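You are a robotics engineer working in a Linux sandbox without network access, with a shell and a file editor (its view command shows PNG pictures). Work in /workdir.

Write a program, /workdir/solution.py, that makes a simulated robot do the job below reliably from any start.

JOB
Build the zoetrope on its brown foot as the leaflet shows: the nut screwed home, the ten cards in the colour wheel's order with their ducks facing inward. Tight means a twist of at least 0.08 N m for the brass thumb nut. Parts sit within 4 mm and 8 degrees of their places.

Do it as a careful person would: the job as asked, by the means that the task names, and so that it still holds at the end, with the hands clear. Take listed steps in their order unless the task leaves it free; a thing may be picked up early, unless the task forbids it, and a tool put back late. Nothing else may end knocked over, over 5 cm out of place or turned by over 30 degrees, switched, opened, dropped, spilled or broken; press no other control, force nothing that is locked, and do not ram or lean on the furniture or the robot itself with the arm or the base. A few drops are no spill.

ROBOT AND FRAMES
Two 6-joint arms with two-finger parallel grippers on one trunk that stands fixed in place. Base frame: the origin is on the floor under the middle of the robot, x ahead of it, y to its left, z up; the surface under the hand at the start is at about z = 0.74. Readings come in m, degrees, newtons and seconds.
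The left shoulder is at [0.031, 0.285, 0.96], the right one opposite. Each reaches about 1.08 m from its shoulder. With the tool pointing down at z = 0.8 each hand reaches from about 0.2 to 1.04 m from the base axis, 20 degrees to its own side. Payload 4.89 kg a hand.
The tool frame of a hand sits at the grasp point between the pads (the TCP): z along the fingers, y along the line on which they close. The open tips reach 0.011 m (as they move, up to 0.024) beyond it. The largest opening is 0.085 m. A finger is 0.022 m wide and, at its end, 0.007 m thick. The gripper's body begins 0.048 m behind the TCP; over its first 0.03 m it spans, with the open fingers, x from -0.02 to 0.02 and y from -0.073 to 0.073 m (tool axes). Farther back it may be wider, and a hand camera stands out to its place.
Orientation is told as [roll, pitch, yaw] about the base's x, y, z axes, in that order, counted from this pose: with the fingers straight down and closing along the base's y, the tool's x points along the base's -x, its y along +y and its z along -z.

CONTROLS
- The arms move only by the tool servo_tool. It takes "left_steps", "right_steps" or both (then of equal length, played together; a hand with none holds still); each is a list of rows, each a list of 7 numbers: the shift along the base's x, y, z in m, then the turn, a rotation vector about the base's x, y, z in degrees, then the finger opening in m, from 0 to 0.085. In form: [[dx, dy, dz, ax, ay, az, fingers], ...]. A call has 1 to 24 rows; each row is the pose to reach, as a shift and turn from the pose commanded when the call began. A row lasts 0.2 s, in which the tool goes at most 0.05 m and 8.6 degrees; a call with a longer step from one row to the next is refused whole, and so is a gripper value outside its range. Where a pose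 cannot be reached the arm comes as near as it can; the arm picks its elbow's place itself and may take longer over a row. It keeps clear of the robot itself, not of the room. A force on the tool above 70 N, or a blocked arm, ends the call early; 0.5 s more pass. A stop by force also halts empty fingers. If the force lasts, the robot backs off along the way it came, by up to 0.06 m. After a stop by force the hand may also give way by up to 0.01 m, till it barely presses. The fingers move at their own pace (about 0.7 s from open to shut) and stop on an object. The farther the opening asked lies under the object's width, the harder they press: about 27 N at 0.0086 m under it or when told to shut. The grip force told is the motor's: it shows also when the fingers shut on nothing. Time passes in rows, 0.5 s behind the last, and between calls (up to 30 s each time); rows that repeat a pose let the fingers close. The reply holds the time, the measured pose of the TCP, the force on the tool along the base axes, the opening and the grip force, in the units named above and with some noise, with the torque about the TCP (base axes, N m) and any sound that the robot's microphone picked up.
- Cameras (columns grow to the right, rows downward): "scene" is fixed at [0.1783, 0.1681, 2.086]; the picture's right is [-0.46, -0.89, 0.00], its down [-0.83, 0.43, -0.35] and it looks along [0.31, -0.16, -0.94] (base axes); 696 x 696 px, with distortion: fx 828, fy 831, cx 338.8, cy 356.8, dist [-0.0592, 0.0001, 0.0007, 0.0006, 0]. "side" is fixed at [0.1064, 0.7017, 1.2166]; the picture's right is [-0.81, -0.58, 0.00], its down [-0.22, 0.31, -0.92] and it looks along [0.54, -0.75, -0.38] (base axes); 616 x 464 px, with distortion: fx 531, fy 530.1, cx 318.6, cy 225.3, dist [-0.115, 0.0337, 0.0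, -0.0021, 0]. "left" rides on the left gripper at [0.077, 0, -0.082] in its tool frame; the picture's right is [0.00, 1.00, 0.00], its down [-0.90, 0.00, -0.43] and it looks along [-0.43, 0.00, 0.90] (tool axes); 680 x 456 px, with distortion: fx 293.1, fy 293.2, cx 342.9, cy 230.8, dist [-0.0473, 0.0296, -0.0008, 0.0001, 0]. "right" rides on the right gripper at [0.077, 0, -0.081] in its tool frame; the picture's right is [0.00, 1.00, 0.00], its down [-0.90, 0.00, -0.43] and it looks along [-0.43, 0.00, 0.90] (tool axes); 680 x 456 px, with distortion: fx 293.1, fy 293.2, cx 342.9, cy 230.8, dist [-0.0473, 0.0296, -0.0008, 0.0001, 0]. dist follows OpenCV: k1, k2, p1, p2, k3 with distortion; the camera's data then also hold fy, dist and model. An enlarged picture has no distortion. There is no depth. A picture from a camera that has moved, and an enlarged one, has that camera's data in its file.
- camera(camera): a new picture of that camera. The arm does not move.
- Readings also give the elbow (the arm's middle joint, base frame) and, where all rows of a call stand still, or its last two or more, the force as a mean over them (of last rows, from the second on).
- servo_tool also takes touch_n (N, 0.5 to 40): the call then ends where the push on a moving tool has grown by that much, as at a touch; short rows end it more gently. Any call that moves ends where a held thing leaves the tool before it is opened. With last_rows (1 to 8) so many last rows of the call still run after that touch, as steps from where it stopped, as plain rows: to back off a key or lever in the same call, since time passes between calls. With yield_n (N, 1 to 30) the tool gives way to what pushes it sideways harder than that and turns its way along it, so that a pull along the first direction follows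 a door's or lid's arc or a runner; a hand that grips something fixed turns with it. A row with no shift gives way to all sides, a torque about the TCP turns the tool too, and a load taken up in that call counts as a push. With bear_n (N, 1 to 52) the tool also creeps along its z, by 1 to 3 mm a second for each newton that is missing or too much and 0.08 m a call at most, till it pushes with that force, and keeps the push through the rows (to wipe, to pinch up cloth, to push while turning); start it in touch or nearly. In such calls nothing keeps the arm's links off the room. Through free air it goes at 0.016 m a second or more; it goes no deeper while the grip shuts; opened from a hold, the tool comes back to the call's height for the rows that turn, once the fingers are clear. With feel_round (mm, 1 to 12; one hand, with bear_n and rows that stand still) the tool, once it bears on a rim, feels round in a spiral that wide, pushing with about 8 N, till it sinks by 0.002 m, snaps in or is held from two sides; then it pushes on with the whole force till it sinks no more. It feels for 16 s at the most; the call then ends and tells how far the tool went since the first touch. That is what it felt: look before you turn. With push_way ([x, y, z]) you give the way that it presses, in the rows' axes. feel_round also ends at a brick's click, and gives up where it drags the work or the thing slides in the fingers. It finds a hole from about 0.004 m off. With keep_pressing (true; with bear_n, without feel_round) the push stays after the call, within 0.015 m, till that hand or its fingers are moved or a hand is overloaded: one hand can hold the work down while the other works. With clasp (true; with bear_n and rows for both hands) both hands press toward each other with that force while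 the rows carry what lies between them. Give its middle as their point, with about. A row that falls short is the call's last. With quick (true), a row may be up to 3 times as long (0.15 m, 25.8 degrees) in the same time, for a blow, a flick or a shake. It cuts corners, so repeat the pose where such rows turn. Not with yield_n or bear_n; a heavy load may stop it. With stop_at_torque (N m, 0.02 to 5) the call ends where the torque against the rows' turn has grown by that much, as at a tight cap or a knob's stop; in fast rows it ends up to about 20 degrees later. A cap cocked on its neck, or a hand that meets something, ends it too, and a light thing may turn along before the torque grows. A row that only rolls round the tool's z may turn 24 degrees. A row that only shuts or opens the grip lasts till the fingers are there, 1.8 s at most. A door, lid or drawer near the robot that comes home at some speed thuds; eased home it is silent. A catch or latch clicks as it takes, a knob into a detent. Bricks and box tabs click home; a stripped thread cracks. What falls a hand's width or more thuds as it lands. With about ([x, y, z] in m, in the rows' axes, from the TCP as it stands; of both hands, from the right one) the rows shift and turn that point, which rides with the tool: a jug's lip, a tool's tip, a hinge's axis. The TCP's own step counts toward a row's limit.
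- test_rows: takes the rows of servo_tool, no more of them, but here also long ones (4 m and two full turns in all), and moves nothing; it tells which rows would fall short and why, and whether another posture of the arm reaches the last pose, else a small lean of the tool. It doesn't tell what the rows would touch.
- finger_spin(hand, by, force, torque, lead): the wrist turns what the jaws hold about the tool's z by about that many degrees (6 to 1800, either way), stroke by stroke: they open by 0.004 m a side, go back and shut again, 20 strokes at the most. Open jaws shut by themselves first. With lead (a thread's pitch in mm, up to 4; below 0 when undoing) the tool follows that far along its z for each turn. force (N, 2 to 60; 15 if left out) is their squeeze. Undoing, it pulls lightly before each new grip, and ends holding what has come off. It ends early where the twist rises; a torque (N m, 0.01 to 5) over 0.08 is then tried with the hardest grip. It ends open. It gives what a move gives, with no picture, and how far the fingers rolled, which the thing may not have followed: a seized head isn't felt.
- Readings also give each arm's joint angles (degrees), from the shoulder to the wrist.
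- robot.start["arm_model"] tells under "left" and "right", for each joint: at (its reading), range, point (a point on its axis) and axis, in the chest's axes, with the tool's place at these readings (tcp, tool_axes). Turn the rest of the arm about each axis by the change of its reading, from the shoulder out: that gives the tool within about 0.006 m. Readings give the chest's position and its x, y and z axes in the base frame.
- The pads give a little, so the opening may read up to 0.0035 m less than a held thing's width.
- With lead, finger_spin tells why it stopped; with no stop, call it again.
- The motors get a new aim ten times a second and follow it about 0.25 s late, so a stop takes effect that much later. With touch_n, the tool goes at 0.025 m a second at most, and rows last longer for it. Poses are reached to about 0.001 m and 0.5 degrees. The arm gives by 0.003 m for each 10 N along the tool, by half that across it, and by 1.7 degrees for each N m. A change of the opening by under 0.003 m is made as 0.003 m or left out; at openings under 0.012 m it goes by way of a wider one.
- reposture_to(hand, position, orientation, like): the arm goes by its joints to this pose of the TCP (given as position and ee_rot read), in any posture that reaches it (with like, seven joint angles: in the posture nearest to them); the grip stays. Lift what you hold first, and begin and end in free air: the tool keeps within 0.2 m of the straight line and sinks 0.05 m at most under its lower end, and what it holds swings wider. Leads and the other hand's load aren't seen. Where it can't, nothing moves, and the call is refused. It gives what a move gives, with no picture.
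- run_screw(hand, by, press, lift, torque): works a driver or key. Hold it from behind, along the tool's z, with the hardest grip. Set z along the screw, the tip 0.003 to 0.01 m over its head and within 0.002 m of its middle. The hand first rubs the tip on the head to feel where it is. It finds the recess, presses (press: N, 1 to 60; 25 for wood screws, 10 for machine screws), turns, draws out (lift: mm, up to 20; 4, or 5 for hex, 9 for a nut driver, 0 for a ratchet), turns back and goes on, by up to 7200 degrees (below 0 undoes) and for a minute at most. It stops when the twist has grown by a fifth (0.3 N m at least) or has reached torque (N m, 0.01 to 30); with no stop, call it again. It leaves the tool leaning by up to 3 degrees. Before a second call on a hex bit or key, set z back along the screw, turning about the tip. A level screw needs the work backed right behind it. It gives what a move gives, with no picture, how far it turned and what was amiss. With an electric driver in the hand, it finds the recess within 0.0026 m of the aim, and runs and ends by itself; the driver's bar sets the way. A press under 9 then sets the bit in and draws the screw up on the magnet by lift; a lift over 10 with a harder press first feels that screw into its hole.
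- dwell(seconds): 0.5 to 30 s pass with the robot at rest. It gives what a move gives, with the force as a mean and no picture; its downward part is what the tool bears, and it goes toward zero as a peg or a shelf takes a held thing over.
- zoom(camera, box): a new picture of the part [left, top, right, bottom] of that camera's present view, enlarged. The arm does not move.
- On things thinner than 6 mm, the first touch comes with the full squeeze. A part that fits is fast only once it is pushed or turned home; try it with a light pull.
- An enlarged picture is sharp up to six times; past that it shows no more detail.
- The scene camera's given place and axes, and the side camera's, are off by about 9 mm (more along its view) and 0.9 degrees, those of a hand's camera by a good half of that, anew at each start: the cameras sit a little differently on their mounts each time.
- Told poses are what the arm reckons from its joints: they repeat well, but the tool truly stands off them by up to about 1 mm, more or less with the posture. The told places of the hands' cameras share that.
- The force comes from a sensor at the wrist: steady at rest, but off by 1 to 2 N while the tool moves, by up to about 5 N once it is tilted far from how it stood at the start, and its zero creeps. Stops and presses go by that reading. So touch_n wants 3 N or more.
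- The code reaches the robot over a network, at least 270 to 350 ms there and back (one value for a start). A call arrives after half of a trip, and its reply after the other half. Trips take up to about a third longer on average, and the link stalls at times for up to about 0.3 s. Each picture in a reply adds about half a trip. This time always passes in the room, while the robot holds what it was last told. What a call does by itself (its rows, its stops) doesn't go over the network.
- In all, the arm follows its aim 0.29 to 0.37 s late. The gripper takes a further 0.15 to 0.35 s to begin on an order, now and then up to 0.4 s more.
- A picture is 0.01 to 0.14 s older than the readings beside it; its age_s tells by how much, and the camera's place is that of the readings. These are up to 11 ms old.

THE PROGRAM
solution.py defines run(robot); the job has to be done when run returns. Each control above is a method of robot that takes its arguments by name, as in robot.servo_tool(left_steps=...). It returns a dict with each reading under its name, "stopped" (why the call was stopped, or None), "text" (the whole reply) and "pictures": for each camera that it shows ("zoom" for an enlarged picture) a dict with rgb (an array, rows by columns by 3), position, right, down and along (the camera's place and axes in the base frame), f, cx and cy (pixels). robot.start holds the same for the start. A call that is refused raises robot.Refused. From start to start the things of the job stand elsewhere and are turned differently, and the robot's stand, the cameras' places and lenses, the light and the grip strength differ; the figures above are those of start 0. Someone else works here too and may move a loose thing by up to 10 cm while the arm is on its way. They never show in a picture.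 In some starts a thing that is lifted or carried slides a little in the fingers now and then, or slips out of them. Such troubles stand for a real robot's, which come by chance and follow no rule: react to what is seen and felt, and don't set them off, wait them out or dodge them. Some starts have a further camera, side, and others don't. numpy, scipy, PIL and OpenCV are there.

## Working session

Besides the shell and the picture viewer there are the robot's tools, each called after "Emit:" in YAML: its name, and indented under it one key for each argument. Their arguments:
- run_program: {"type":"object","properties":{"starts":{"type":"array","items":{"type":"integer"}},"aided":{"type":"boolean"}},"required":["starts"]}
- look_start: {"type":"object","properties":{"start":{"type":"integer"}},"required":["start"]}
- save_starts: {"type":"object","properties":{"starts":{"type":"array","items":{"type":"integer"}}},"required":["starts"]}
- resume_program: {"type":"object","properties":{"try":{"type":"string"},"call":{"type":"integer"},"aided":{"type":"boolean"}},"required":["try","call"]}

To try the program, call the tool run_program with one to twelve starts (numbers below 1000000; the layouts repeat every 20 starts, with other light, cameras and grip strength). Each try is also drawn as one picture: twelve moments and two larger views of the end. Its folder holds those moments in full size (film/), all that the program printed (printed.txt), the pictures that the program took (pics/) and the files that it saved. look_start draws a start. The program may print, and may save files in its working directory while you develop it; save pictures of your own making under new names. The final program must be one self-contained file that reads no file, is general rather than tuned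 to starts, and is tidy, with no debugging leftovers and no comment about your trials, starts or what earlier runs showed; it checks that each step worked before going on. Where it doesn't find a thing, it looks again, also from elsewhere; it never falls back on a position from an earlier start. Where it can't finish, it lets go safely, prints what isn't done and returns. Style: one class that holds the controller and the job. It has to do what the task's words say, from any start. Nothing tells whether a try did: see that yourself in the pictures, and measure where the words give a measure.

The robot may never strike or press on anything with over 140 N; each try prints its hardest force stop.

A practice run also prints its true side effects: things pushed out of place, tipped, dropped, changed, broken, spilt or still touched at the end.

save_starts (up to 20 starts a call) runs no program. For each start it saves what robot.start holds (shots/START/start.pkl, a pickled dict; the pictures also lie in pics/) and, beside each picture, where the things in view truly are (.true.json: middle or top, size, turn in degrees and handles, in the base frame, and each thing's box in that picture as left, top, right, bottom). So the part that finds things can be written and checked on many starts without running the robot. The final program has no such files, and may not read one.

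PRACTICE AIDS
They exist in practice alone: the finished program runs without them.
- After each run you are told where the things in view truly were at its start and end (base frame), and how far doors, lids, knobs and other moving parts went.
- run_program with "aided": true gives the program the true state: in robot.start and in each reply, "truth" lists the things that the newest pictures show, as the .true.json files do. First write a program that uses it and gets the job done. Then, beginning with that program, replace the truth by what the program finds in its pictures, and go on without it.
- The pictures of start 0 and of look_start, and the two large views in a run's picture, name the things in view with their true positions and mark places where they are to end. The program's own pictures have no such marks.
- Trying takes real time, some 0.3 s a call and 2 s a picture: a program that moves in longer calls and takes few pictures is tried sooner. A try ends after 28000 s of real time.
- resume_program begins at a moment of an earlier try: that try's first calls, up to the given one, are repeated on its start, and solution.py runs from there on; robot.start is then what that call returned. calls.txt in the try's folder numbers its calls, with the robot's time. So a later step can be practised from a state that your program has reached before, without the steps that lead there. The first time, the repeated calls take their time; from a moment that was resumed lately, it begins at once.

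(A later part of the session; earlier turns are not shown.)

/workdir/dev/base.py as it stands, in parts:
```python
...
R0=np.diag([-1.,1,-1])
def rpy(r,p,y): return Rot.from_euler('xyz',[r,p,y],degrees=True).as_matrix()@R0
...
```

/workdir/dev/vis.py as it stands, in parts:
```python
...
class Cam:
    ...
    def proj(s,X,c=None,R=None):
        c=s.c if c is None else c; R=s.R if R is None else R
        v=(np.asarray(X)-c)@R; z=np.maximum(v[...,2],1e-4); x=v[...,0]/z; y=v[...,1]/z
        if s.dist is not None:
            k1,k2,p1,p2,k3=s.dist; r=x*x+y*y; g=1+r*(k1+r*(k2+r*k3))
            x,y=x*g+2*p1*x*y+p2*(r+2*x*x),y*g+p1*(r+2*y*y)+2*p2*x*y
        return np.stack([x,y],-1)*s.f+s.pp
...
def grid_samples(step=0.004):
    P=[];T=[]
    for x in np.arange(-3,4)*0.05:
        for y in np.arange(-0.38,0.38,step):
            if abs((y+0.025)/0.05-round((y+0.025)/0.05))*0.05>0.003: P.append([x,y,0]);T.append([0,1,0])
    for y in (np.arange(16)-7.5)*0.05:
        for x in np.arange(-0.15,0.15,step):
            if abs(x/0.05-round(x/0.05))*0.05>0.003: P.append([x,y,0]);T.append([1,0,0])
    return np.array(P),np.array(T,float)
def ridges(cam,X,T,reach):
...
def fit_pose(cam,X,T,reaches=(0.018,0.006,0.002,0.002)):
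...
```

```bash
cd /workdir; cat > dev/t5.py <<'E'
import sys,pickle; sys.path.insert(0,'dev')
from vis import *
from base import rpy
import warnings; warnings.simplefilter('ignore')
Rm=Rot.from_euler('xyz',[-25.5,0,90],degrees=True).as_matrix()
for run,O in(('004_start0',[0.68,-0.015,0.756]),('004_start12',[0.68,0.035,0.756])):
  log=pickle.load(open(f'runs/{run}/log.pkl','rb'))
  X,T=grid_samples(0.004); X=X+O
  for hand in('left','right'):
    M=np.array([np.r_[rpy(*l[h+'_ee_rot']).T@(P['position']-l[h+'_position'])*1000,Rot.from_matrix(rpy(*l[h+'_ee_rot']).T@np.array([P['right'],P['down'],P['along']]).T).as_euler('xyz',degrees=True)] for tag,h,P,l in log if h==hand and tag=='cal'])
    print(run,hand,'mount',M.mean(0),M.std(0))
    for kind in('z','cal'):
        D=[]
        for tag,h,P,l in log:
            if h!=hand or tag!=kind: continue
            c=Cam(P,-0.5); r=fit_pose(c,X,T,(0.02,0.01,0.004,0.002))
            if r is None or r[1]>1.2: print('bad',r); continue
            D.append((c,*ridges(c,X,T,0.002),P,l))
        def res(p):
            out=[]
            for k,(c,Xs,q,n,P,l) in enumerate(D):
                c2=Cam(P,-0.5); c2.pp=c2.pp+p[2:4]*c2.f; c2.f=c2.f*(1+p[0:2]); 
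                if c2.dist is not None: c2.dist=c2.dist+np.r_[p[4:8],0]
                a=p[8+6*k:14+6*k]
                out.append(((c2.proj(Xs,c.c+a[:3],Rot.from_rotvec(a[3:]).as_matrix()@c.R)-q)*n).sum(1))
            return np.r_[np.concatenate(out),p[:8]*3]
        r=least_squares(res,np.zeros(8+6*len(D)),loss='cauchy',f_scale=0.2,x_scale=0.001,max_nfev=15); print(kind,r.x[:8]*1000,np.median(np.abs(r.fun))*1.48)
        for k,(c,Xs,q,n,P,l) in enumerate(D):
            a=r.x[8+6*k:14+6*k]; cc=c.c+a[:3]; R=Rot.from_rotvec(a[3:]).as_matrix()@c.R; Rt=c.R0@Rm.T
            print('  ',len(Xs),(Rt.T@(cc-c.c0)*1000).round(2),(Rt.T@Rot.from_matrix(R@c.R0.T).as_rotvec(degrees=True)).round(2),l[hand+'_position'],l[hand+'_ee_rot'],P['f'],P['cx'],P['cy'])
E
time python3 dev/t5.py
```

```text
004_start0 left mount [ 76.8415   0.3021 -82.1337 -25.5461  -0.049   90.0294] [0.1735 0.3197 0.1446 0.0436 0.0478 0.0302]
z [  5.9321  27.0303   1.0404 -36.1157  -0.      -0.       0.       0.    ] 0.08439099237914487
   996 [13.98 -0.73 -0.08] [-0.46 -0.24 -0.32] [0.6803, 0.0845, 0.9298] [-0.1, -0.1, 0.0] 287.6 342.6 230.0
   489 [15.13 -0.78  0.27] [-0.49 -0.49 -0.32] [0.6803, 0.0845, 0.9298] [-0.1, -0.1, 0.0] 575.8 345.8 341.2
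   775 [12.84 -0.8  -0.65] [-0.45 -0.35 -0.3 ] [0.6802, 0.0848, 0.9296] [0.1, 0.0, 90.3] 287.6 342.6 230.0
   431 [12.62 -0.78 -0.82] [-0.47 -0.29 -0.3 ] [0.6802, 0.0848, 0.9296] [0.1, 0.0, 90.3] 575.8 345.8 341.2
   884 [13.96 -1.32 -0.95] [-0.15 -0.11 -0.31] [0.6805, 0.085, 0.9302] [-0.3, 0.2, -89.9] 287.6 342.6 230.0
   439 [13.9  -1.4  -1.03] [-0.18 -0.09 -0.31] [0.6805, 0.085, 0.9302] [-0.3, 0.2, -89.9] 575.8 345.8 341.2
cal [ 1.693  -1.514  -0.4841 -0.182   0.1609  0.1208  0.0689 -0.1708] 0.1301060410737841
   991 [ 2.38 -1.15 -4.07] [-0.49  0.19 -0.27] [0.6803, 0.0845, 0.9298] [-0.1, -0.1, 0.0] 293.1 342.9 230.8
   855 [ 1.72 -0.16 -4.02] [-0.41  0.14 -0.32] [0.6798, 0.0858, 0.9307] [0.1, 0.3, 44.7] 293.1 342.9 230.8
   775 [ 0.62 -0.34 -4.6 ] [-0.32  0.17 -0.21] [0.6802, 0.0848, 0.9296] [0.1, 0.0, 90.3] 293.1 342.9 230.8
   817 [ 1.   -1.08 -4.27] [-0.31 -0.03 -0.19] [0.6795, 0.0851, 0.9299] [0.0, -0.1, 134.8] 293.1 342.9 230.8
   1076 [ 2.5  -1.04 -4.26] [-0.3   0.28 -0.18] [0.6795, 0.0851, 0.9302] [0.1, -0.1, -44.7] 293.1 342.9 230.8
   886 [ 2.19 -1.53 -4.88] [-0.12  0.32 -0.32] [0.6805, 0.085, 0.9302] [-0.3, 0.2, -89.9] 293.1 342.9 230.8
   983 [ 2.47 -1.36 -4.08] [-0.02  0.01 -0.38] [0.6806, 0.085, 0.9299] [0.4, -0.1, -135.1] 293.1 342.9 230.8
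   1000 [ 2.38 -0.92 -3.98] [-0.45  0.2  -0.29] [0.6799, 0.0847, 0.9299] [0.0, -0.2, -0.3] 293.1 342.9 230.8
   857 [ 2.4  -1.12 -3.79] [-0.52  0.16 -0.23] [0.6798, 0.085, 0.9301] [19.7, 0.2, 0.3] 293.1 342.9 230.8
   1029 [ 2.57 -0.53 -3.89] [-0.4   0.18 -0.32] [0.6796, 0.0852, 0.9297] [-19.8, -0.1, 0.2] 293.1 342.9 230.8
   965 [ 2.42 -1.1  -4.  ] [-0.46  0.18 -0.33] [0.68, 0.0849, 0.93] [-0.4, 19.9, -0.2] 293.1 342.9 230.8
   927 [ 2.58 -1.02 -4.2 ] [-0.47  0.17 -0.25] [0.6798, 0.0847, 0.9304] [0.4, -14.9, -0.1] 293.1 342.9 230.8
   865 [ 2.44 -0.71 -3.64] [-0.45  0.19 -0.27] [0.6807, 0.0856, 0.8703] [-0.1, 0.3, 0.0] 293.1 342.9 230.8
   1142 [ 2.33 -1.21 -4.32] [-0.47  0.2  -0.28] [0.6798, 0.085, 0.9995] [-0.1, 0.1, 0.0] 293.1 342.9 230.8
   885 [ 2.82 -1.05 -3.82] [-0.45  0.19 -0.28] [0.6196, -0.0152, 0.9] [0.3, -0.2, 0.0] 293.1 342.9 230.8
   703 [ 2.75 -0.6  -3.72] [-0.42  0.21 -0.29] [0.67, 0.2847, 0.9002] [0.1, -0.3, -0.1] 293.1 342.9 230.8
   660 [ 1.89 -0.71 -3.71] [-0.43  0.24 -0.28] [0.7801, 0.185, 0.8997] [-0.2, 0.2, 0.5] 293.1 342.9 230.8
004_start0 right mount [ 76.3515   0.0457 -81.1385 -25.4474   0.0339  90.0446] [0.4939 0.3386 0.1737 0.0491 0.0482 0.0192]
z [ -1.1147 -17.3291   2.2451  24.0916   0.       0.      -0.      -0.    ] 0.07933029851632362
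   830 [-7.67 -0.08 -5.12] [ 0.09  0.26 -0.24] [0.6799, -0.115, 0.9304] [0.1, 0.0, -0.1] 287.6 342.6 230.0
   237 [-7.34  0.1  -5.  ] [ 0.1   0.18 -0.24] [0.6799, -0.115, 0.9304] [0.1, 0.0, -0.1] 575.8 345.8 341.2
   908 [-9.04 -1.2  -6.46] [ 0.04  0.4  -0.22] [0.68, -0.1151, 0.9297] [-0.3, -0.1, 90.1] 287.6 342.6 230.0
   302 [-8.69 -1.39 -6.56] [-0.01  0.32 -0.23] [0.68, -0.1151, 0.9297] [-0.3, -0.1, 90.1] 575.8 345.8 341.2
   749 [-7.08 -2.   -5.16] [ 0.1   0.08 -0.22] [0.6799, -0.112, 0.9304] [0.6, 0.2, -169.3] 287.6 342.6 230.0
   215 [-7.   -2.1  -5.23] [ 0.07  0.06 -0.23] [0.6799, -0.112, 0.9304] [0.6, 0.2, -169.3] 575.8 345.8 341.2
cal [-11.9726 -19.7789   3.1593   3.6646   2.0843  -1.9366   0.126    0.0517] 0.08773615123637715
   824 [-4.79  0.12 -0.42] [ 0.08  0.55 -0.26] [0.6799, -0.115, 0.9304] [0.1, 0.0, -0.1] 293.1 342.9 230.8
   874 [-5.91 -0.93 -1.25] [-0.02  0.67 -0.34] [0.68, -0.1151, 0.9303] [0.0, -0.1, 45.0] 293.1 342.9 230.8
   904 [-6.27 -1.35 -1.73] [-0.04  0.7  -0.24] [0.68, -0.1151, 0.9297] [-0.3, -0.1, 90.1] 293.1 342.9 230.8
   776 [-5.34 -1.34 -1.32] [ 0.01  0.58 -0.14] [0.6804, -0.1143, 0.9294] [-0.1, 0.1, 135.0] 293.1 342.9 230.8
   738 [-4.45 -1.65 -0.65] [ 0.11  0.41 -0.24] [0.6795, -0.1127, 0.9303] [0.6, 0.2, -169.3] 293.1 342.9 230.8
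   739 [-4.36 -1.7  -0.46] [ 0.11  0.4  -0.23] [0.6799, -0.112, 0.9304] [0.6, 0.2, -169.3] 293.1 342.9 230.8
   740 [-4.34 -1.85 -0.45] [ 0.09  0.42 -0.25] [0.6791, -0.1117, 0.9302] [0.6, 0.2, -169.3] 293.1 342.9 230.8
   737 [-4.52 -1.65 -0.55] [ 0.09  0.41 -0.23] [0.6784, -0.1102, 0.9304] [0.6, 0.2, -168.8] 293.1 342.9 230.8
   720 [-4.6  -1.79 -0.6 ] [ 0.09  0.4  -0.24] [0.6782, -0.1088, 0.9305] [1.3, 0.3, -168.8] 293.1 342.9 230.8
   724 [-4.4  -1.79 -0.59] [ 0.1   0.4  -0.24] [0.6786, -0.1078, 0.9304] [1.3, 0.3, -168.8] 293.1 342.9 230.8
   719 [-4.23 -1.77 -0.7 ] [ 0.09  0.4  -0.22] [0.678, -0.1066, 0.9303] [1.3, 0.3, -168.3] 293.1 342.9 230.8
   715 [-4.46 -1.69 -0.79] [ 0.11  0.43 -0.24] [0.6773, -0.1062, 0.9303] [1.3, 0.3, -168.3] 293.1 342.9 230.8
   717 [-4.31 -1.66 -0.89] [ 0.11  0.42 -0.23] [0.6776, -0.1053, 0.9302] [1.3, 0.3, -168.3] 293.1 342.9 230.8
   710 [-4.36 -1.61 -0.49] [ 0.11  0.42 -0.22] [0.677, -0.1047, 0.9305] [2.0, 0.3, -168.3] 293.1 342.9 230.8
   708 [-4.56 -1.61 -0.59] [ 0.12  0.41 -0.24] [0.6763, -0.1031, 0.9303] [2.0, 0.3, -167.8] 293.1 342.9 230.8
   709 [-4.56 -1.61 -0.59] [ 0.12  0.41 -0.24] [0.6763, -0.1031, 0.9303] [2.0, 0.3, -167.8] 293.1 342.9 230.8
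   715 [-4.47 -1.71 -0.62] [ 0.09  0.4  -0.22] [0.6769, -0.1024, 0.9304] [2.0, 0.3, -167.8] 293.1 342.9 230.8
004_start12 left mount [ 78.394    0.1122 -81.6136 -25.4949   0.0731  90.04  ] [0.3369 0.2168 0.1154 0.0605 0.0736 0.0325]
z [ 11.1674  23.3188  -1.7062 -29.0507  -0.       0.       0.      -0.    ] 0.09293161622573892
   864 [-0.38 -1.38  3.02] [-0.04 -0.92 -0.49] [0.68, 0.1352, 0.9298] [0.0, 0.0, 0.0] 287.6 342.6 230.0
   409 [-0.35 -1.04  2.95] [ 0.01 -0.93 -0.47] [0.68, 0.1352, 0.9298] [0.0, 0.0, 0.0] 575.8 345.8 341.2
   646 [-1.09 -1.75  1.75] [ 0.01 -0.48 -0.43] [0.6799, 0.1351, 0.9299] [0.1, 0.0, 89.8] 287.6 342.6 230.0
   383 [-0.77 -1.89  1.59] [-0.03 -0.54 -0.44] [0.6799, 0.1351, 0.9299] [0.1, 0.0, 89.8] 575.8 345.8 341.2
   760 [ 1.09 -2.43  2.66] [-0.25 -0.75 -0.48] [0.6808, 0.1367, 0.9305] [0.1, 0.0, 162.1] 287.6 342.6 230.0
   379 [ 1.14 -2.46  2.66] [-0.27 -0.77 -0.5 ] [0.6808, 0.1367, 0.9305] [0.1, 0.0, 162.1] 575.8 345.8 341.2
cal [ 2.4319 -0.8217 -0.5515 -0.4996  0.4164  0.1103 -0.0281  0.0365] 0.11665327672917622
   865 [-9.73 -1.01  1.07] [-0.05 -0.63 -0.5 ] [0.68, 0.1352, 0.9298] [0.0, 0.0, 0.0] 293.1 342.9 230.8
   746 [-10.25  -0.77   1.1 ] [ 0.12 -0.52 -0.53] [0.68, 0.1351, 0.9298] [0.0, 0.0, 45.0] 293.1 342.9 230.8
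   646 [-10.72  -1.3   -0.07] [ 0.02 -0.16 -0.45] [0.6799, 0.1351, 0.9299] [0.1, 0.0, 89.8] 293.1 342.9 230.8
   709 [-9.31 -1.89  0.45] [-0.19 -0.33 -0.42] [0.6799, 0.1351, 0.9299] [0.1, 0.0, 135.1] 293.1 342.9 230.8
   760 [-8.46 -2.31  0.84] [-0.26 -0.48 -0.48] [0.6804, 0.136, 0.9306] [0.1, 0.0, 162.1] 293.1 342.9 230.8
   757 [-8.2  -2.07  0.77] [-0.26 -0.48 -0.48] [0.6808, 0.1367, 0.9305] [0.1, 0.0, 162.1] 293.1 342.9 230.8
   757 [-8.22 -2.08  0.77] [-0.26 -0.48 -0.48] [0.6808, 0.1367, 0.9305] [0.1, 0.0, 162.1] 293.1 342.9 230.8
   862 [-9.51 -0.87  0.72] [-0.05 -0.6  -0.51] [0.6803, 0.136, 0.9298] [0.0, 0.0, 0.4] 293.1 342.9 230.8
   690 [-9.3  -1.25  1.32] [-0.06 -0.65 -0.52] [0.6801, 0.1344, 0.9303] [20.2, 0.2, -0.4] 293.1 342.9 230.8
   838 [-9.47 -0.31  0.66] [ 0.01 -0.68 -0.47] [0.6797, 0.1353, 0.9297] [-19.9, 0.1, 0.1] 293.1 342.9 230.8
   848 [-9.61 -0.78  0.78] [-0.05 -0.62 -0.49] [0.6795, 0.1351, 0.9304] [-0.3, 19.8, 0.1] 293.1 342.9 230.8
   847 [-9.56 -0.86  1.25] [-0.05 -0.66 -0.55] [0.6806, 0.1346, 0.9299] [0.2, -15.0, 0.0] 293.1 342.9 230.8
   738 [-9.57 -0.69  1.23] [-0.02 -0.65 -0.5 ] [0.6797, 0.1356, 0.8696] [0.0, 0.2, 0.1] 293.1 342.9 230.8
   987 [-9.65 -1.12  0.48] [-0.05 -0.63 -0.51] [0.68, 0.1353, 1.0001] [0.0, 0.0, 0.1] 293.1 342.9 230.8
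   797 [-8.92 -0.93  1.07] [-0.03 -0.64 -0.52] [0.6203, 0.0347, 0.8998] [0.0, 0.0, 0.1] 293.1 342.9 230.8
   563 [-9.56 -0.34  0.86] [-0.06 -0.65 -0.52] [0.6696, 0.3351, 0.8999] [0.1, -0.2, -0.4] 293.1 342.9 230.8
   595 [-9.95 -0.49  1.13] [-0.05 -0.68 -0.52] [0.7802, 0.2341, 0.9008] [-0.2, 0.2, 0.0] 293.1 342.9 230.8
004_start12 right mount [ 76.9314   0.5451 -81.2356 -25.4968  -0.0513  90.0496] [0.3473 0.5489 0.1668 0.0387 0.0562 0.0371]
z [ 15.3641  38.1565   3.2075 -49.6865   0.       0.       0.       0.    ] 0.09152009169189557
   796 [17.06  3.21 -3.71] [-0.13 -0.33  0.4 ] [0.6804, -0.0652, 0.9298] [0.0, 0.0, 0.0] 287.6 342.6 230.0
   261 [17.25  3.32 -3.72] [-0.14 -0.36  0.41] [0.6804, -0.0652, 0.9298] [0.0, 0.0, 0.0] 575.8 345.8 341.2
   777 [16.03  2.06 -5.21] [-0.14 -0.01  0.4 ] [0.68, -0.0651, 0.9297] [0.1, 0.0, 90.1] 287.6 342.6 230.0
   322 [16.16  2.11 -5.34] [-0.15 -0.04  0.4 ] [0.68, -0.0651, 0.9297] [0.1, 0.0, 90.1] 575.8 345.8 341.2
   733 [17.62  1.31 -4.04] [-0.26 -0.27  0.38] [0.6787, -0.063, 0.93] [0.0, 0.1, -165.4] 287.6 342.6 230.0
   239 [17.71  1.25 -4.09] [-0.29 -0.3   0.38] [0.6787, -0.063, 0.93] [0.0, 0.1, -165.4] 575.8 345.8 341.2
cal [-12.7073 -20.0142   3.7076   2.928    2.1397  -1.987    0.1408   0.025 ] 0.08491334095862296
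   782 [-3.16  3.16 -4.5 ] [-0.16  0.43  0.4 ] [0.6804, -0.0652, 0.9298] [0.0, 0.0, 0.0] 293.1 342.9 230.8
   793 [-4.29  2.47 -5.15] [-0.15  0.61  0.32] [0.6801, -0.0652, 0.9305] [0.1, 0.0, 45.0] 293.1 342.9 230.8
   768 [-4.31  2.13 -5.87] [-0.14  0.75  0.38] [0.68, -0.0651, 0.9297] [0.1, 0.0, 90.1] 293.1 342.9 230.8
   732 [-3.77  1.78 -5.62] [-0.25  0.67  0.49] [0.6799, -0.0647, 0.9305] [0.0, -0.1, 135.0] 293.1 342.9 230.8
   721 [-2.72  1.37 -4.91] [-0.29  0.51  0.39] [0.6796, -0.0635, 0.9301] [-0.3, -0.1, -165.8] 293.1 342.9 230.8
   720 [-2.86  1.35 -4.84] [-0.27  0.53  0.39] [0.6787, -0.063, 0.93] [0.0, 0.1, -165.4] 293.1 342.9 230.8
   721 [-2.77  1.54 -4.68] [-0.27  0.53  0.39] [0.6792, -0.0622, 0.93] [0.0, 0.1, -165.4] 293.1 342.9 230.8
   716 [-2.85  1.29 -4.86] [-0.29  0.53  0.39] [0.6784, -0.0618, 0.9298] [0.0, 0.1, -165.4] 293.1 342.9 230.8
   706 [-2.76  1.48 -5.  ] [-0.26  0.51  0.41] [0.678, -0.0602, 0.93] [0.7, 0.1, -164.9] 293.1 342.9 230.8
   705 [-2.73  1.43 -4.76] [-0.28  0.51  0.39] [0.6776, -0.0587, 0.9299] [0.7, 0.1, -164.9] 293.1 342.9 230.8
   703 [-2.76  1.39 -4.88] [-0.25  0.53  0.4 ] [0.6774, -0.0579, 0.9301] [0.7, 0.1, -164.9] 293.1 342.9 230.8
   705 [-2.64  1.47 -5.07] [-0.26  0.52  0.41] [0.6768, -0.0565, 0.9301] [1.1, 0.4, -164.4] 293.1 342.9 230.8
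   692 [-2.69  1.53 -4.78] [-0.26  0.52  0.41] [0.6761, -0.0557, 0.93] [1.4, 0.1, -164.4] 293.1 342.9 230.8
   694 [-2.63  1.64 -4.92] [-0.26  0.53  0.4 ] [0.6767, -0.0549, 0.9298] [1.4, 0.1, -164.4] 293.1 342.9 230.8
   693 [-2.81  1.53 -4.93] [-0.25  0.53  0.42] [0.6757, -0.0528, 0.9299] [1.4, 0.1, -164.0] 293.1 342.9 230.8
   698 [-2.59  1.59 -4.86] [-0.25  0.52  0.41] [0.6756, -0.0528, 0.9299] [1.8, 0.4, -164.0] 293.1 342.9 230.8
   693 [-2.95  1.58 -4.85] [-0.26  0.53  0.42] [0.6744, -0.0524, 0.9299] [1.8, 0.4, -163.9] 293.1 342.9 230.8
real	0m46.862s
user	0m58.505s
sys	0m0.628s
```

```bash
cd /workdir; cat > dev/t6.py <<'E'
import sys,pickle; sys.path.insert(0,'dev')
from vis import *
from base import rpy
import warnings; warnings.simplefilter('ignore')
D=[]
for run,O in(('004_start0',[0.68,-0.015,0.756]),('004_start12',[0.68,0.035,0.756])):
  log=pickle.load(open(f'runs/{run}/log.pkl','rb'))
  X,T=grid_samples(0.004); X=X+O
  for tag,h,P,l in log:
    if tag not in('z','cal'): continue
    c=Cam(P,-0.5); r=fit_pose(c,X,T,(0.02,0.01,0.004,0.002))
    if r is None or r[1]>1.2: print('bad',r); continue
    Xs,q,n=ridges(c,X,T,0.002); L=Xs-O
    isx=np.abs(L[:,0]/0.05-np.round(L[:,0]/0.05))<1e-4
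    idx=np.where(isx,np.round(L[:,0]/0.05)+3,7+np.round(L[:,1]/0.05+7.5)).astype(int)
    D.append(dict(run=run,h=h,tag=tag,c=c,X=Xs,q=q,n=n,P=P,l=l,isx=isx,idx=idx,O=O))
pickle.dump(D,open('dev/D.pkl','wb'))
E
python3 dev/t6.py; cat > dev/t7.py <<'E'
import sys,pickle; sys.path.insert(0,'dev')
from vis import *
D=pickle.load(open('dev/D.pkl','rb'))
def gn(fun,npar,nloc,it=6,sc=0.2):
    g=np.zeros(npar); loc=np.zeros((len(DD),6))
    for _ in range(it):
        H=np.eye(npar)*1.0; b=-g*1.0; keep=[]; al=[]
        for k,d in enumerate(DD):
            p=np.r_[g,loc[k]]; r=fun(d,p); J=np.stack([(fun(d,p+e*1e-6)-r)/1e-6 for e in np.eye(npar+6)],1)
            w=1/(1+(r/sc)**2); A=J.T@(J*w[:,None])/0.01; v=-J.T@(r*w)/0.01
            Li=np.linalg.inv(A[npar:,npar:]); H+=A[:npar,:npar]-A[:npar,npar:]@Li@A[npar:,:npar]; b+=v[:npar]-A[:npar,npar:]@Li@v[npar:]; keep.append((Li,A[npar:,:npar],v[npar:])); al.append(r)
        H+=np.diag(prior); b-=prior*g
        dg=np.linalg.solve(H,b); g+=dg
        for k,(Li,A,v) in enumerate(keep): loc[k]+=Li@(v-A@dg)
    return g,loc,np.median(np.abs(np.concatenate(al)))*1.48,np.sqrt(np.diag(np.linalg.inv(H)))
def fun(d,p):
    c=d['c']; c2=Cam(d['P'],-0.5); c2.pp=c2.pp+p[2:4]*c2.f; c2.f=c2.f*(1+p[0:2])
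    X=d['X'].copy(); o=p[4:27][d['idx']]; X[:,0]+=o*d['isx']; X[:,1]+=o*~d['isx']; a=p[27:]
    return ((c2.proj(X,c.c+a[:3],Rot.from_rotvec(a[3:]).as_matrix()@c.R)-d['q'])*d['n']).sum(1)
prior=np.r_[np.ones(4)*1e6,np.ones(23)*1e7]
for tag in('cal','z'):
  for h in('left','right'):
    DD=[d for d in D if d['tag']==tag and d['h']==h]
    g,loc,s,sd=gn(fun,27,6); print(tag,h,s,'\n',g[:4]*1000,sd[:4]*1000,'\n',g[4:11]*1000,'\n',(g[11:]*1000).round(2))
E
time python3 dev/t7.py
```

```text
cal left 0.0851129389484792 
 [0.7226 0.4701 0.2305 1.0684] [0.1487 0.1343 0.032  0.1493] 
 [ 0.5195  0.3389  0.1703  0.0098 -0.1928 -0.3744 -0.5307] 
 [-0.08 -0.11 -0.06 -0.21 -0.17  0.02  0.06  0.06  0.06  0.07  0.06  0.07  0.08  0.08  0.09  0.04]
cal right 0.07557255030050804 
 [ 0.2293 -1.0055  0.604   2.5895] [0.2821 0.2256 0.0387 0.4061] 
 [ 0.4971  0.3377  0.2018  0.0423 -0.1565 -0.326  -0.4651] 
 [-0.22 -0.08 -0.05 -0.03 -0.01 -0.01  0.01  0.02  0.02  0.03  0.01  0.01 -0.23  0.12  0.19  0.19]
z left 0.03907725444526635 
 [ 0.6902 -0.0526  0.4221 -0.6663] [0.6675 0.7827 0.0588 0.9397] 
 [ 0.4705  0.3137  0.1697  0.0175 -0.1664 -0.323  -0.4518] 
 [ 0.    0.25 -0.01 -0.34 -0.41 -0.08 -0.02 -0.01  0.01  0.03  0.05  0.08  0.09  0.13  0.15  0.03]
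z right 0.04085310141254251 
 [ 0.6117 -0.5283  0.5901 -0.2133] [0.6699 0.7879 0.0693 0.9485] 
 [ 0.4784  0.3152  0.1656  0.0198 -0.1607 -0.3187 -0.4532] 
 [-0.17 -0.12 -0.08 -0.06 -0.03 -0.01  0.02  0.04  0.06  0.08  0.09  0.06 -0.11  0.11  0.12  0.  ]
real	0m1.835s
user	0m2.891s
sys	0m0.067s
```

```bash
cd /workdir; cat > dev/t8.py <<'E'
import sys,pickle; sys.path.insert(0,'dev')
from vis import *
from base import rpy
D=pickle.load(open('dev/D.pkl','rb'))
Rm=Rot.from_euler('xyz',[-25.5,0,90],degrees=True).as_matrix()
for d in D:
    X=(d['X']-d['O'])*[0.328/0.33,0.798/0.8,1]+d['O']; c=d['c']
    r=least_squares(lambda a:((c.proj(X,c.c+a[:3],Rot.from_rotvec(a[3:]).as_matrix()@c.R)-d['q'])*d['n']).sum(1),np.zeros(6),loss='cauchy',f_scale=0.2,x_scale=0.001)
    c.c=c.c+r.x[:3]; c.R=Rot.from_rotvec(r.x[3:]).as_matrix()@c.R; d['s']=np.median(np.abs(r.fun))*1.48
for run in('004_start0','004_start12'):
  for h in('left','right'):
    print(run,h)
    for d in D:
        if d['run']!=run or d['h']!=h: continue
        c=d['c'];l=d['l']; Rt=c.R0@Rm.T; p=np.array(l[h+'_position']); 
        print(d['tag'].ljust(3),round(d['s'],2),'vs told cam',(Rt.T@(c.c-c.c0)*1000).round(2),'vs reading',(Rt.T@(c.c-p)*1000).round(2),'told mount',(Rt.T@(c.c0-p)*1000).round(2),(Rt.T@Rot.from_matrix(c.R@c.R0.T).as_rotvec(degrees=True)).round(2),l[h+'_position'],np.round(l[h+'_ee_rot']))
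E
time python3 dev/t8.py | awk 'NR<40 || (NR>48 && NR<85)'
```

```text
004_start0 left
cal 0.13 vs told cam [ 2.11 -1.38 -2.89] vs reading [ 79.    -1.03 -84.98] told mount [ 76.89   0.35 -82.1 ] [-0.51  0.17 -0.28] [0.6803, 0.0845, 0.9298] [-0. -0.  0.]
z   0.07 vs told cam [ 2.18 -1.33 -2.91] vs reading [ 79.07  -0.98 -85.  ] told mount [ 76.89   0.35 -82.1 ] [-0.49  0.14 -0.29] [0.6803, 0.0845, 0.9298] [-0. -0.  0.]
z   0.09 vs told cam [ 2.34 -1.11 -2.94] vs reading [ 79.23  -0.76 -85.03] told mount [ 76.89   0.35 -82.1 ] [-0.46  0.1  -0.29] [0.6803, 0.0845, 0.9298] [-0. -0.  0.]
cal 0.04 vs told cam [ 2.07 -0.7  -2.57] vs reading [ 78.76  -0.84 -84.56] told mount [ 76.7   -0.14 -81.99] [-0.53  0.03 -0.3 ] [0.6798, 0.0858, 0.9307] [ 0.  0. 45.]
cal 0.11 vs told cam [ 1.9  -0.96 -2.5 ] vs reading [ 78.54  -1.11 -84.56] told mount [ 76.64  -0.15 -82.06] [-0.46 -0.15 -0.28] [0.6802, 0.0848, 0.9296] [ 0.  0. 90.]
z   0.09 vs told cam [ 1.98 -1.03 -2.52] vs reading [ 78.63  -1.18 -84.59] told mount [ 76.64  -0.15 -82.06] [-0.46 -0.18 -0.28] [0.6802, 0.0848, 0.9296] [ 0.  0. 90.]
z   0.06 vs told cam [ 1.99 -1.14 -2.52] vs reading [ 78.63  -1.28 -84.59] told mount [ 76.64  -0.15 -82.06] [-0.5  -0.19 -0.29] [0.6802, 0.0848, 0.9296] [ 0.  0. 90.]
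cal 0.05 vs told cam [ 1.57 -1.04 -2.57] vs reading [ 78.61  -1.71 -84.5 ] told mount [ 77.04  -0.67 -81.93] [-0.35 -0.21 -0.29] [0.6795, 0.0851, 0.9299] [  0.  -0. 135.]
cal 0.04 vs told cam [ 2.08 -1.23 -2.7 ] vs reading [ 79.04  -0.71 -85.14] told mount [ 76.96   0.52 -82.44] [-0.31  0.23 -0.28] [0.6795, 0.0851, 0.9302] [  0.  -0. -45.]
cal 0.1 vs told cam [ 2.26 -1.64 -2.71] vs reading [ 79.19  -1.4  -84.9 ] told mount [ 76.93   0.24 -82.19] [-0.18  0.14 -0.29] [0.6805, 0.085, 0.9302] [ -0.   0. -90.]
z   0.08 vs told cam [ 2.33 -1.47 -2.85] vs reading [ 79.26  -1.24 -85.04] told mount [ 76.93   0.24 -82.19] [-0.14  0.1  -0.29] [0.6805, 0.085, 0.9302] [ -0.   0. -90.]
z   0.08 vs told cam [ 2.43 -1.56 -2.78] vs reading [ 79.36  -1.33 -84.97] told mount [ 76.93   0.24 -82.19] [-0.17  0.07 -0.3 ] [0.6805, 0.085, 0.9302] [ -0.   0. -90.]
cal 0.04 vs told cam [ 1.95 -1.51 -2.62] vs reading [ 79.01  -1.51 -84.76] told mount [ 77.06  -0.01 -82.15] [-0.11  0.   -0.29] [0.6806, 0.085, 0.9299] [   0.   -0. -135.]
cal 0.13 vs told cam [ 2.13 -1.15 -2.8 ] vs reading [ 78.97  -0.95 -85.14] told mount [ 76.84   0.2  -82.34] [-0.48  0.18 -0.3 ] [0.6799, 0.0847, 0.9299] [ 0. -0. -0.]
cal 0.1 vs told cam [ 2.12 -1.31 -2.78] vs reading [ 79.06  -0.89 -85.01] told mount [ 76.94   0.42 -82.23] [-0.51  0.15 -0.24] [0.6798, 0.085, 0.9301] [20.  0.  0.]
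cal 0.1 vs told cam [ 2.27 -0.76 -2.68] vs reading [ 78.85  -0.89 -85.15] told mount [ 76.58  -0.13 -82.47] [-0.47  0.17 -0.33] [0.6796, 0.0852, 0.9297] [-20.  -0.   0.]
cal 0.11 vs told cam [ 1.71 -1.36 -2.94] vs reading [ 78.66  -1.08 -85.11] told mount [ 76.95   0.28 -82.17] [-0.49  0.18 -0.35] [0.68, 0.0849, 0.93] [-0. 20. -0.]
cal 0.12 vs told cam [ 2.59 -1.24 -3.05] vs reading [ 79.06  -0.72 -85.02] told mount [ 76.47   0.52 -81.96] [-0.5   0.15 -0.25] [0.6798, 0.0847, 0.9304] [  0. -15.  -0.]
cal 0.08 vs told cam [ 2.14 -0.94 -2.73] vs reading [ 78.83  -0.81 -84.86] told mount [ 76.69   0.13 -82.13] [-0.47  0.17 -0.28] [0.6807, 0.0856, 0.8703] [-0.  0.  0.]
cal 0.14 vs told cam [ 2.19 -1.5  -2.8 ] vs reading [ 78.73  -1.24 -84.96] told mount [ 76.54   0.26 -82.17] [-0.51  0.17 -0.29] [0.6798, 0.085, 0.9995] [-0.  0.  0.]
cal 0.11 vs told cam [ 2.14 -1.02 -2.79] vs reading [ 78.78  -0.54 -84.92] told mount [ 76.64   0.48 -82.14] [-0.47  0.18 -0.29] [0.6196, -0.0152, 0.9] [ 0. -0.  0.]
cal 0.09 vs told cam [ 2.43 -1.36 -2.68] vs reading [ 79.01  -0.78 -85.16] told mount [ 76.58   0.57 -82.48] [-0.45  0.19 -0.3 ] [0.67, 0.2847, 0.9002] [ 0. -0. -0.]
cal 0.08 vs told cam [ 2.22 -1.2  -2.66] vs reading [ 78.94  -0.82 -85.04] told mount [ 76.72   0.38 -82.38] [-0.45  0.22 -0.29] [0.7801, 0.185, 0.8997] [-0.  0.  0.]
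004_start0 right
cal 0.15 vs told cam [-0.72 -0.31 -1.5 ] vs reading [ 76.68  -0.69 -82.99] told mount [ 77.4   -0.38 -81.5 ] [ 0.1   0.18 -0.22] [0.6799, -0.115, 0.9304] [ 0.  0. -0.]
z   0.11 vs told cam [-0.57 -0.37 -1.51] vs reading [ 76.83  -0.75 -83.  ] told mount [ 77.4   -0.38 -81.5 ] [ 0.1   0.12 -0.22] [0.6799, -0.115, 0.9304] [ 0.  0. -0.]
z   0.06 vs told cam [-0.35  0.05 -1.54] vs reading [ 77.05  -0.32 -83.04] told mount [ 77.4   -0.38 -81.5 ] [ 0.16  0.07 -0.2 ] [0.6799, -0.115, 0.9304] [ 0.  0. -0.]
cal 0.04 vs told cam [-1.72 -1.05 -1.85] vs reading [ 75.82  -0.6  -83.01] told mount [ 77.55   0.45 -81.16] [ 0.03  0.18 -0.22] [0.68, -0.1151, 0.9303] [ 0. -0. 45.]
cal 0.12 vs told cam [-1.95 -2.08 -1.85] vs reading [ 75.06  -1.35 -82.84] told mount [ 77.01   0.73 -80.99] [-0.03  0.12 -0.19] [0.68, -0.1151, 0.9297] [-0. -0. 90.]
z   0.11 vs told cam [-1.71 -1.77 -1.85] vs reading [ 75.3   -1.03 -82.84] told mount [ 77.01   0.74 -80.99] [ 0.04  0.06 -0.19] [0.68, -0.1151, 0.9297] [-0. -0. 90.]
z   0.05 vs told cam [-1.76 -1.81 -1.82] vs reading [ 75.25  -1.07 -82.81] told mount [ 77.01   0.74 -80.99] [ 0.02  0.06 -0.19] [0.68, -0.1151, 0.9297] [-0. -0. 90.]
cal 0.06 vs told cam [-1.17 -2.55 -1.55] vs reading [ 75.3   -1.89 -82.95] told mount [ 76.47   0.66 -81.4 ] [ 0.04  0.05 -0.2 ] [0.6804, -0.1143, 0.9294] [ -0.   0. 135.]
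cal 0.08 vs told cam [-0.29 -2.73 -1.67] vs reading [ 75.75  -2.72 -82.63] told mount [ 76.05   0.01 -80.96] [ 0.1   0.01 -0.21] [0.6795, -0.1127, 0.9303] [   1.    0. -169.]
cal 0.08 vs told cam [-0.2  -2.78 -1.47] vs reading [ 75.88  -2.85 -82.52] told mount [ 76.08  -0.07 -81.05] [ 0.1  0.  -0.2] [0.6799, -0.112, 0.9304] [   1.    0. -169.]
z   0.07 vs told cam [ 0.1  -2.8  -1.49] vs reading [ 76.18  -2.88 -82.54] told mount [ 76.08  -0.07 -81.05] [ 0.1  -0.07 -0.21] [0.6799, -0.112, 0.9304] [   1.    0. -169.]
z   0.05 vs told cam [ 0.25 -2.96 -1.57] vs reading [ 76.33  -3.02 -82.62] told mount [ 76.08  -0.07 -81.05] [ 0.06 -0.11 -0.21] [0.6799, -0.112, 0.9304] [   1.    0. -169.]
cal 0.08 vs told cam [-0.19 -2.93 -1.46] vs reading [ 75.78  -3.06 -82.73] told mount [ 75.96  -0.13 -81.27] [ 0.09  0.02 -0.22] [0.6791, -0.1117, 0.9302] [   1.    0. -169.]
cal 0.08 vs told cam [-0.35 -2.73 -1.56] vs reading [ 76.05  -2.8  -82.51] told mount [ 76.4   -0.08 -80.96] [ 0.09  0.01 -0.2 ] [0.6784, -0.1102, 0.9304] [   1.    0. -169.]
004_start12 left
cal 0.13 vs told cam [-10.12  -1.13   2.39] vs reading [ 68.58  -0.76 -79.22] told mount [ 78.69   0.38 -81.61] [-0.06 -0.65 -0.5 ] [0.68, 0.1352, 0.9298] [0. 0. 0.]
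z   0.08 vs told cam [-9.93 -1.13  2.39] vs reading [ 68.76  -0.75 -79.22] told mount [ 78.69   0.38 -81.61] [-0.04 -0.71 -0.49] [0.68, 0.1352, 0.9298] [0. 0. 0.]
z   0.07 vs told cam [-9.75 -1.01  2.42] vs reading [ 68.94  -0.62 -79.19] told mount [ 78.69   0.38 -81.61] [-0.04 -0.76 -0.5 ] [0.68, 0.1352, 0.9298] [0. 0. 0.]
cal 0.05 vs told cam [-10.05  -1.47   2.34] vs reading [ 68.5   -1.07 -79.36] told mount [ 78.55   0.4  -81.7 ] [-0.04 -0.6  -0.52] [0.68, 0.1351, 0.9298] [ 0.  0. 45.]
cal 0.12 vs told cam [-9.55 -1.49  2.16] vs reading [ 68.44  -1.29 -79.45] told mount [ 77.99   0.2  -81.61] [-0.04 -0.49 -0.51] [0.6799, 0.1351, 0.9299] [ 0.  0. 90.]
z   0.07 vs told cam [-9.13 -1.77  2.18] vs reading [ 68.86  -1.56 -79.43] told mount [ 77.99   0.2  -81.61] [-0.08 -0.59 -0.52] [0.6799, 0.1351, 0.9299] [ 0.  0. 90.]
z   0.07 vs told cam [-9.11 -1.79  2.13] vs reading [ 68.87  -1.59 -79.48] told mount [ 77.99   0.2  -81.61] [-0.1  -0.6  -0.53] [0.6799, 0.1351, 0.9299] [ 0.  0. 90.]
cal 0.05 vs told cam [-8.85 -1.54  2.2 ] vs reading [ 69.    -1.67 -79.44] told mount [ 77.85  -0.13 -81.64] [-0.17 -0.5  -0.53] [0.6799, 0.1351, 0.9299] [  0.   0. 135.]
cal 0.07 vs told cam [-8.55 -1.84  2.31] vs reading [ 69.27  -1.64 -79.38] told mount [ 77.83   0.2  -81.69] [-0.24 -0.55 -0.53] [0.6804, 0.136, 0.9306] [  0.   0. 162.]
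cal 0.06 vs told cam [-8.32 -1.56  2.24] vs reading [ 69.37  -1.74 -79.47] told mount [ 77.69  -0.17 -81.71] [-0.24 -0.55 -0.52] [0.6808, 0.1367, 0.9305] [  0.   0. 162.]
z   0.06 vs told cam [-8.24 -1.63  2.17] vs reading [ 69.44  -1.8  -79.54] told mount [ 77.69  -0.17 -81.71] [-0.24 -0.58 -0.52] [0.6808, 0.1367, 0.9305] [  0.   0. 162.]
z   0.08 vs told cam [-8.14 -1.56  2.17] vs reading [ 69.55  -1.74 -79.54] told mount [ 77.69  -0.17 -81.71] [-0.24 -0.61 -0.52] [0.6808, 0.1367, 0.9305] [  0.   0. 162.]
cal 0.06 vs told cam [-8.32 -1.57  2.24] vs reading [ 69.37  -1.75 -79.46] told mount [ 77.69  -0.17 -81.71] [-0.24 -0.55 -0.52] [0.6808, 0.1367, 0.9305] [  0.   0. 162.]
cal 0.12 vs told cam [-9.88 -0.99  2.04] vs reading [ 68.66  -0.85 -79.42] told mount [ 78.55   0.15 -81.46] [-0.06 -0.62 -0.51] [0.6803, 0.136, 0.9298] [0. 0. 0.]
cal 0.1 vs told cam [-9.68 -1.34  2.42] vs reading [ 68.89  -0.75 -78.95] told mount [ 78.57   0.59 -81.37] [-0.02 -0.66 -0.53] [0.6801, 0.1344, 0.9303] [20.  0. -0.]
cal 0.1 vs told cam [-9.92 -0.47  2.02] vs reading [ 68.75  -0.77 -79.48] told mount [ 78.67  -0.3  -81.5 ] [-0.04 -0.68 -0.48] [0.6797, 0.1353, 0.9297] [-20.   0.   0.]
cal 0.11 vs told cam [-10.4   -0.89   2.02] vs reading [ 68.6   -0.66 -79.54] told mount [ 79.     0.23 -81.56] [-0.05 -0.62 -0.49] [0.6795, 0.1351, 0.9304] [-0. 20.  0.]
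cal 0.12 vs told cam [-9.63 -0.99  2.55] vs reading [ 68.95  -0.75 -79.24] told mount [ 78.59   0.24 -81.79] [-0.06 -0.69 -0.55] [0.6806, 0.1346, 0.9299] [  0. -15.   0.]
cal 0.08 vs told cam [-9.97 -0.83  2.24] vs reading [ 68.91  -0.59 -79.29] told mount [ 78.88   0.24 -81.53] [-0.02 -0.67 -0.51] [0.6797, 0.1356, 0.8696] [0. 0. 0.]
cal 0.15 vs told cam [-10.01  -1.24   2.14] vs reading [ 68.56  -0.88 -79.49] told mount [ 78.57   0.36 -81.63] [-0.06 -0.64 -0.52] [0.68, 0.1353, 1.0001] [0. 0. 0.]
cal 0.1 vs told cam [-9.7  -0.78  2.22] vs reading [ 68.75  -0.73 -79.53] told mount [ 78.46   0.05 -81.75] [-0.03 -0.65 -0.52] [0.6203, 0.0347, 0.8998] [0. 0. 0.]
cal 0.08 vs told cam [-10.    -1.02   1.97] vs reading [ 68.63  -0.8  -79.49] told mount [ 78.63   0.22 -81.46] [-0.07 -0.67 -0.53] [0.6696, 0.3351, 0.8999] [ 0. -0. -0.]
cal 0.09 vs told cam [-9.75 -0.86  2.31] vs reading [ 68.88  -0.59 -79.27] told mount [ 78.63   0.28 -81.59] [-0.05 -0.7  -0.52] [0.7802, 0.2341, 0.9008] [-0.  0.  0.]
004_start12 right
cal 0.13 vs told cam [ 0.84  2.67 -5.87] vs reading [ 77.72   1.68 -87.3 ] told mount [ 76.87  -0.99 -81.43] [-0.13  0.06  0.44] [0.6804, -0.0652, 0.9298] [0. 0. 0.]
z   0.11 vs told cam [ 1.08  2.6  -5.87] vs reading [ 77.95   1.61 -87.3 ] told mount [ 76.88  -0.99 -81.43] [-0.12 -0.02  0.44] [0.6804, -0.0652, 0.9298] [0. 0. 0.]
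z   0.06 vs told cam [ 1.16  3.   -6.01] vs reading [ 78.03   2.01 -87.44] told mount [ 76.87  -0.99 -81.43] [-0.07 -0.03  0.47] [0.6804, -0.0652, 0.9298] [0. 0. 0.]
cal 0.05 vs told cam [-0.05  2.21 -6.01] vs reading [ 77.47   1.81 -87.36] told mount [ 77.53  -0.4  -81.34] [-0.09  0.11  0.43] [0.6801, -0.0652, 0.9305] [ 0.  0. 45.]
cal 0.13 vs told cam [ 0.01  1.38 -6.23] vs reading [ 77.36   1.35 -87.28] told mount [ 77.35  -0.03 -81.04] [-0.11  0.16  0.44] [0.68, -0.0651, 0.9297] [ 0.  0. 90.]
z   0.09 vs told cam [ 0.25  1.2  -6.23] vs reading [ 77.6    1.18 -87.27] told mount [ 77.35  -0.03 -81.04] [-0.13  0.09  0.43] [0.68, -0.0651, 0.9297] [ 0.  0. 90.]
z   0.06 vs told cam [ 0.06  1.29 -6.24] vs reading [ 77.41   1.26 -87.28] told mount [ 77.35  -0.03 -81.04] [-0.13  0.12  0.44] [0.68, -0.0651, 0.9297] [ 0.  0. 90.]
cal 0.06 vs told cam [ 0.26  0.51 -6.05] vs reading [ 77.97   0.91 -87.35] told mount [ 77.72   0.4  -81.3 ] [-0.2   0.16  0.45] [0.6799, -0.0647, 0.9305] [  0.  -0. 135.]
cal 0.08 vs told cam [ 1.43  0.16 -6.18] vs reading [ 78.26   0.79 -87.29] told mount [ 76.84   0.63 -81.12] [-0.29  0.11  0.44] [0.6796, -0.0635, 0.9301] [  -0.   -0. -166.]
cal 0.08 vs told cam [ 1.29  0.13 -6.11] vs reading [ 78.21   0.89 -87.33] told mount [ 76.92   0.76 -81.23] [-0.27  0.12  0.44] [0.6787, -0.063, 0.93] [   0.    0. -165.]
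z   0.06 vs told cam [ 1.62  0.14 -6.14] vs reading [ 78.54   0.89 -87.37] told mount [ 76.92   0.76 -81.23] [-0.26  0.04  0.44] [0.6787, -0.063, 0.93] [   0.    0. -165.]
real	0m0.878s
user	0m1.028s
sys	0m0.048s
```

```bash
cd /workdir; sed -i 's/    return np.array(P),np.array(T,float)/    return np.array(P)*[0.328\/0.33,0.798\/0.8,1],np.array(T,float)/' dev/vis.py; cat > dev/t9.py <<'E'
import sys,pickle; sys.path.insert(0,'dev')
from vis import *
import warnings; warnings.simplefilter('ignore')
log=pickle.load(open('runs/003_start0/log.pkl','rb'))
X,T=grid_samples(0.002); X=X+[0.68,-0.015,0.756]
C=[]
for i,(tag,h,P,l) in enumerate(log):
    c=Cam(P,-0.5)
    if 'dist' in P: fit_pose(c,X,T); full=c
    else:
        c.c=full.c+c.c0-full.c0; c.R=full.R@full.R0.T@c.R0
        Xs,q,n=ridges(c,X,T,0.002)
        if len(Xs)>10:
            e=((q-c.proj(Xs))*n).sum(1); k=np.abs(e-np.median(e))<5; o=np.linalg.lstsq(n[k],e[k],rcond=None)[0]; print(i,tag,len(Xs),'zoom',round(c.f[0]/293.1,2),'offset px',o,'in base px',o*293.1/c.f[0],c.pp)
    C.append(c)
pickle.dump(C,open('dev/C.pkl','wb'))
E
python3 dev/t9.py
```

```text
8 disc 297 zoom 1.47 offset px [ 0.0534 -0.1693] in base px [ 0.0363 -0.115 ] [340.1 313. ]
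10 slot 110 zoom 3.96 offset px [-0.1756 -0.2267] in base px [-0.0443 -0.0572] [338.9  54.2]
13 band 82 zoom 3.97 offset px [-0.0079 -0.641 ] in base px [-0.002  -0.1613] [339.1 238.1]
14 wheel 194 zoom 1.97 offset px [ 0.0022 -0.4397] in base px [ 0.0011 -0.2237] [339.2 460.2]
16 cards 347 zoom 1.96 offset px [ 0.2573 -0.5877] in base px [ 0.1313 -0.2999] [339.3  74.3]
17 card 12 zoom 5.98 offset px [ 0.1007 -1.8141] in base px [ 0.0168 -0.3032] [341.9 292. ]
22 tip 107 zoom 5.91 offset px [-0.3203 -0.2993] in base px [-0.0542 -0.0506] [ 344.8 -244.2]
23 foot 583 zoom 1.96 offset px [-0.0308 -0.2599] in base px [-0.0157 -0.1323] [341.3 190.3]
25 bead 29 zoom 5.94 offset px [ 0.1024 -0.1628] in base px [ 0.0173 -0.0274] [344.8  23. ]
26 nut 38 zoom 5.78 offset px [0.6979 0.1283] in base px [0.1208 0.0222] [  82.7 -718. ]
```

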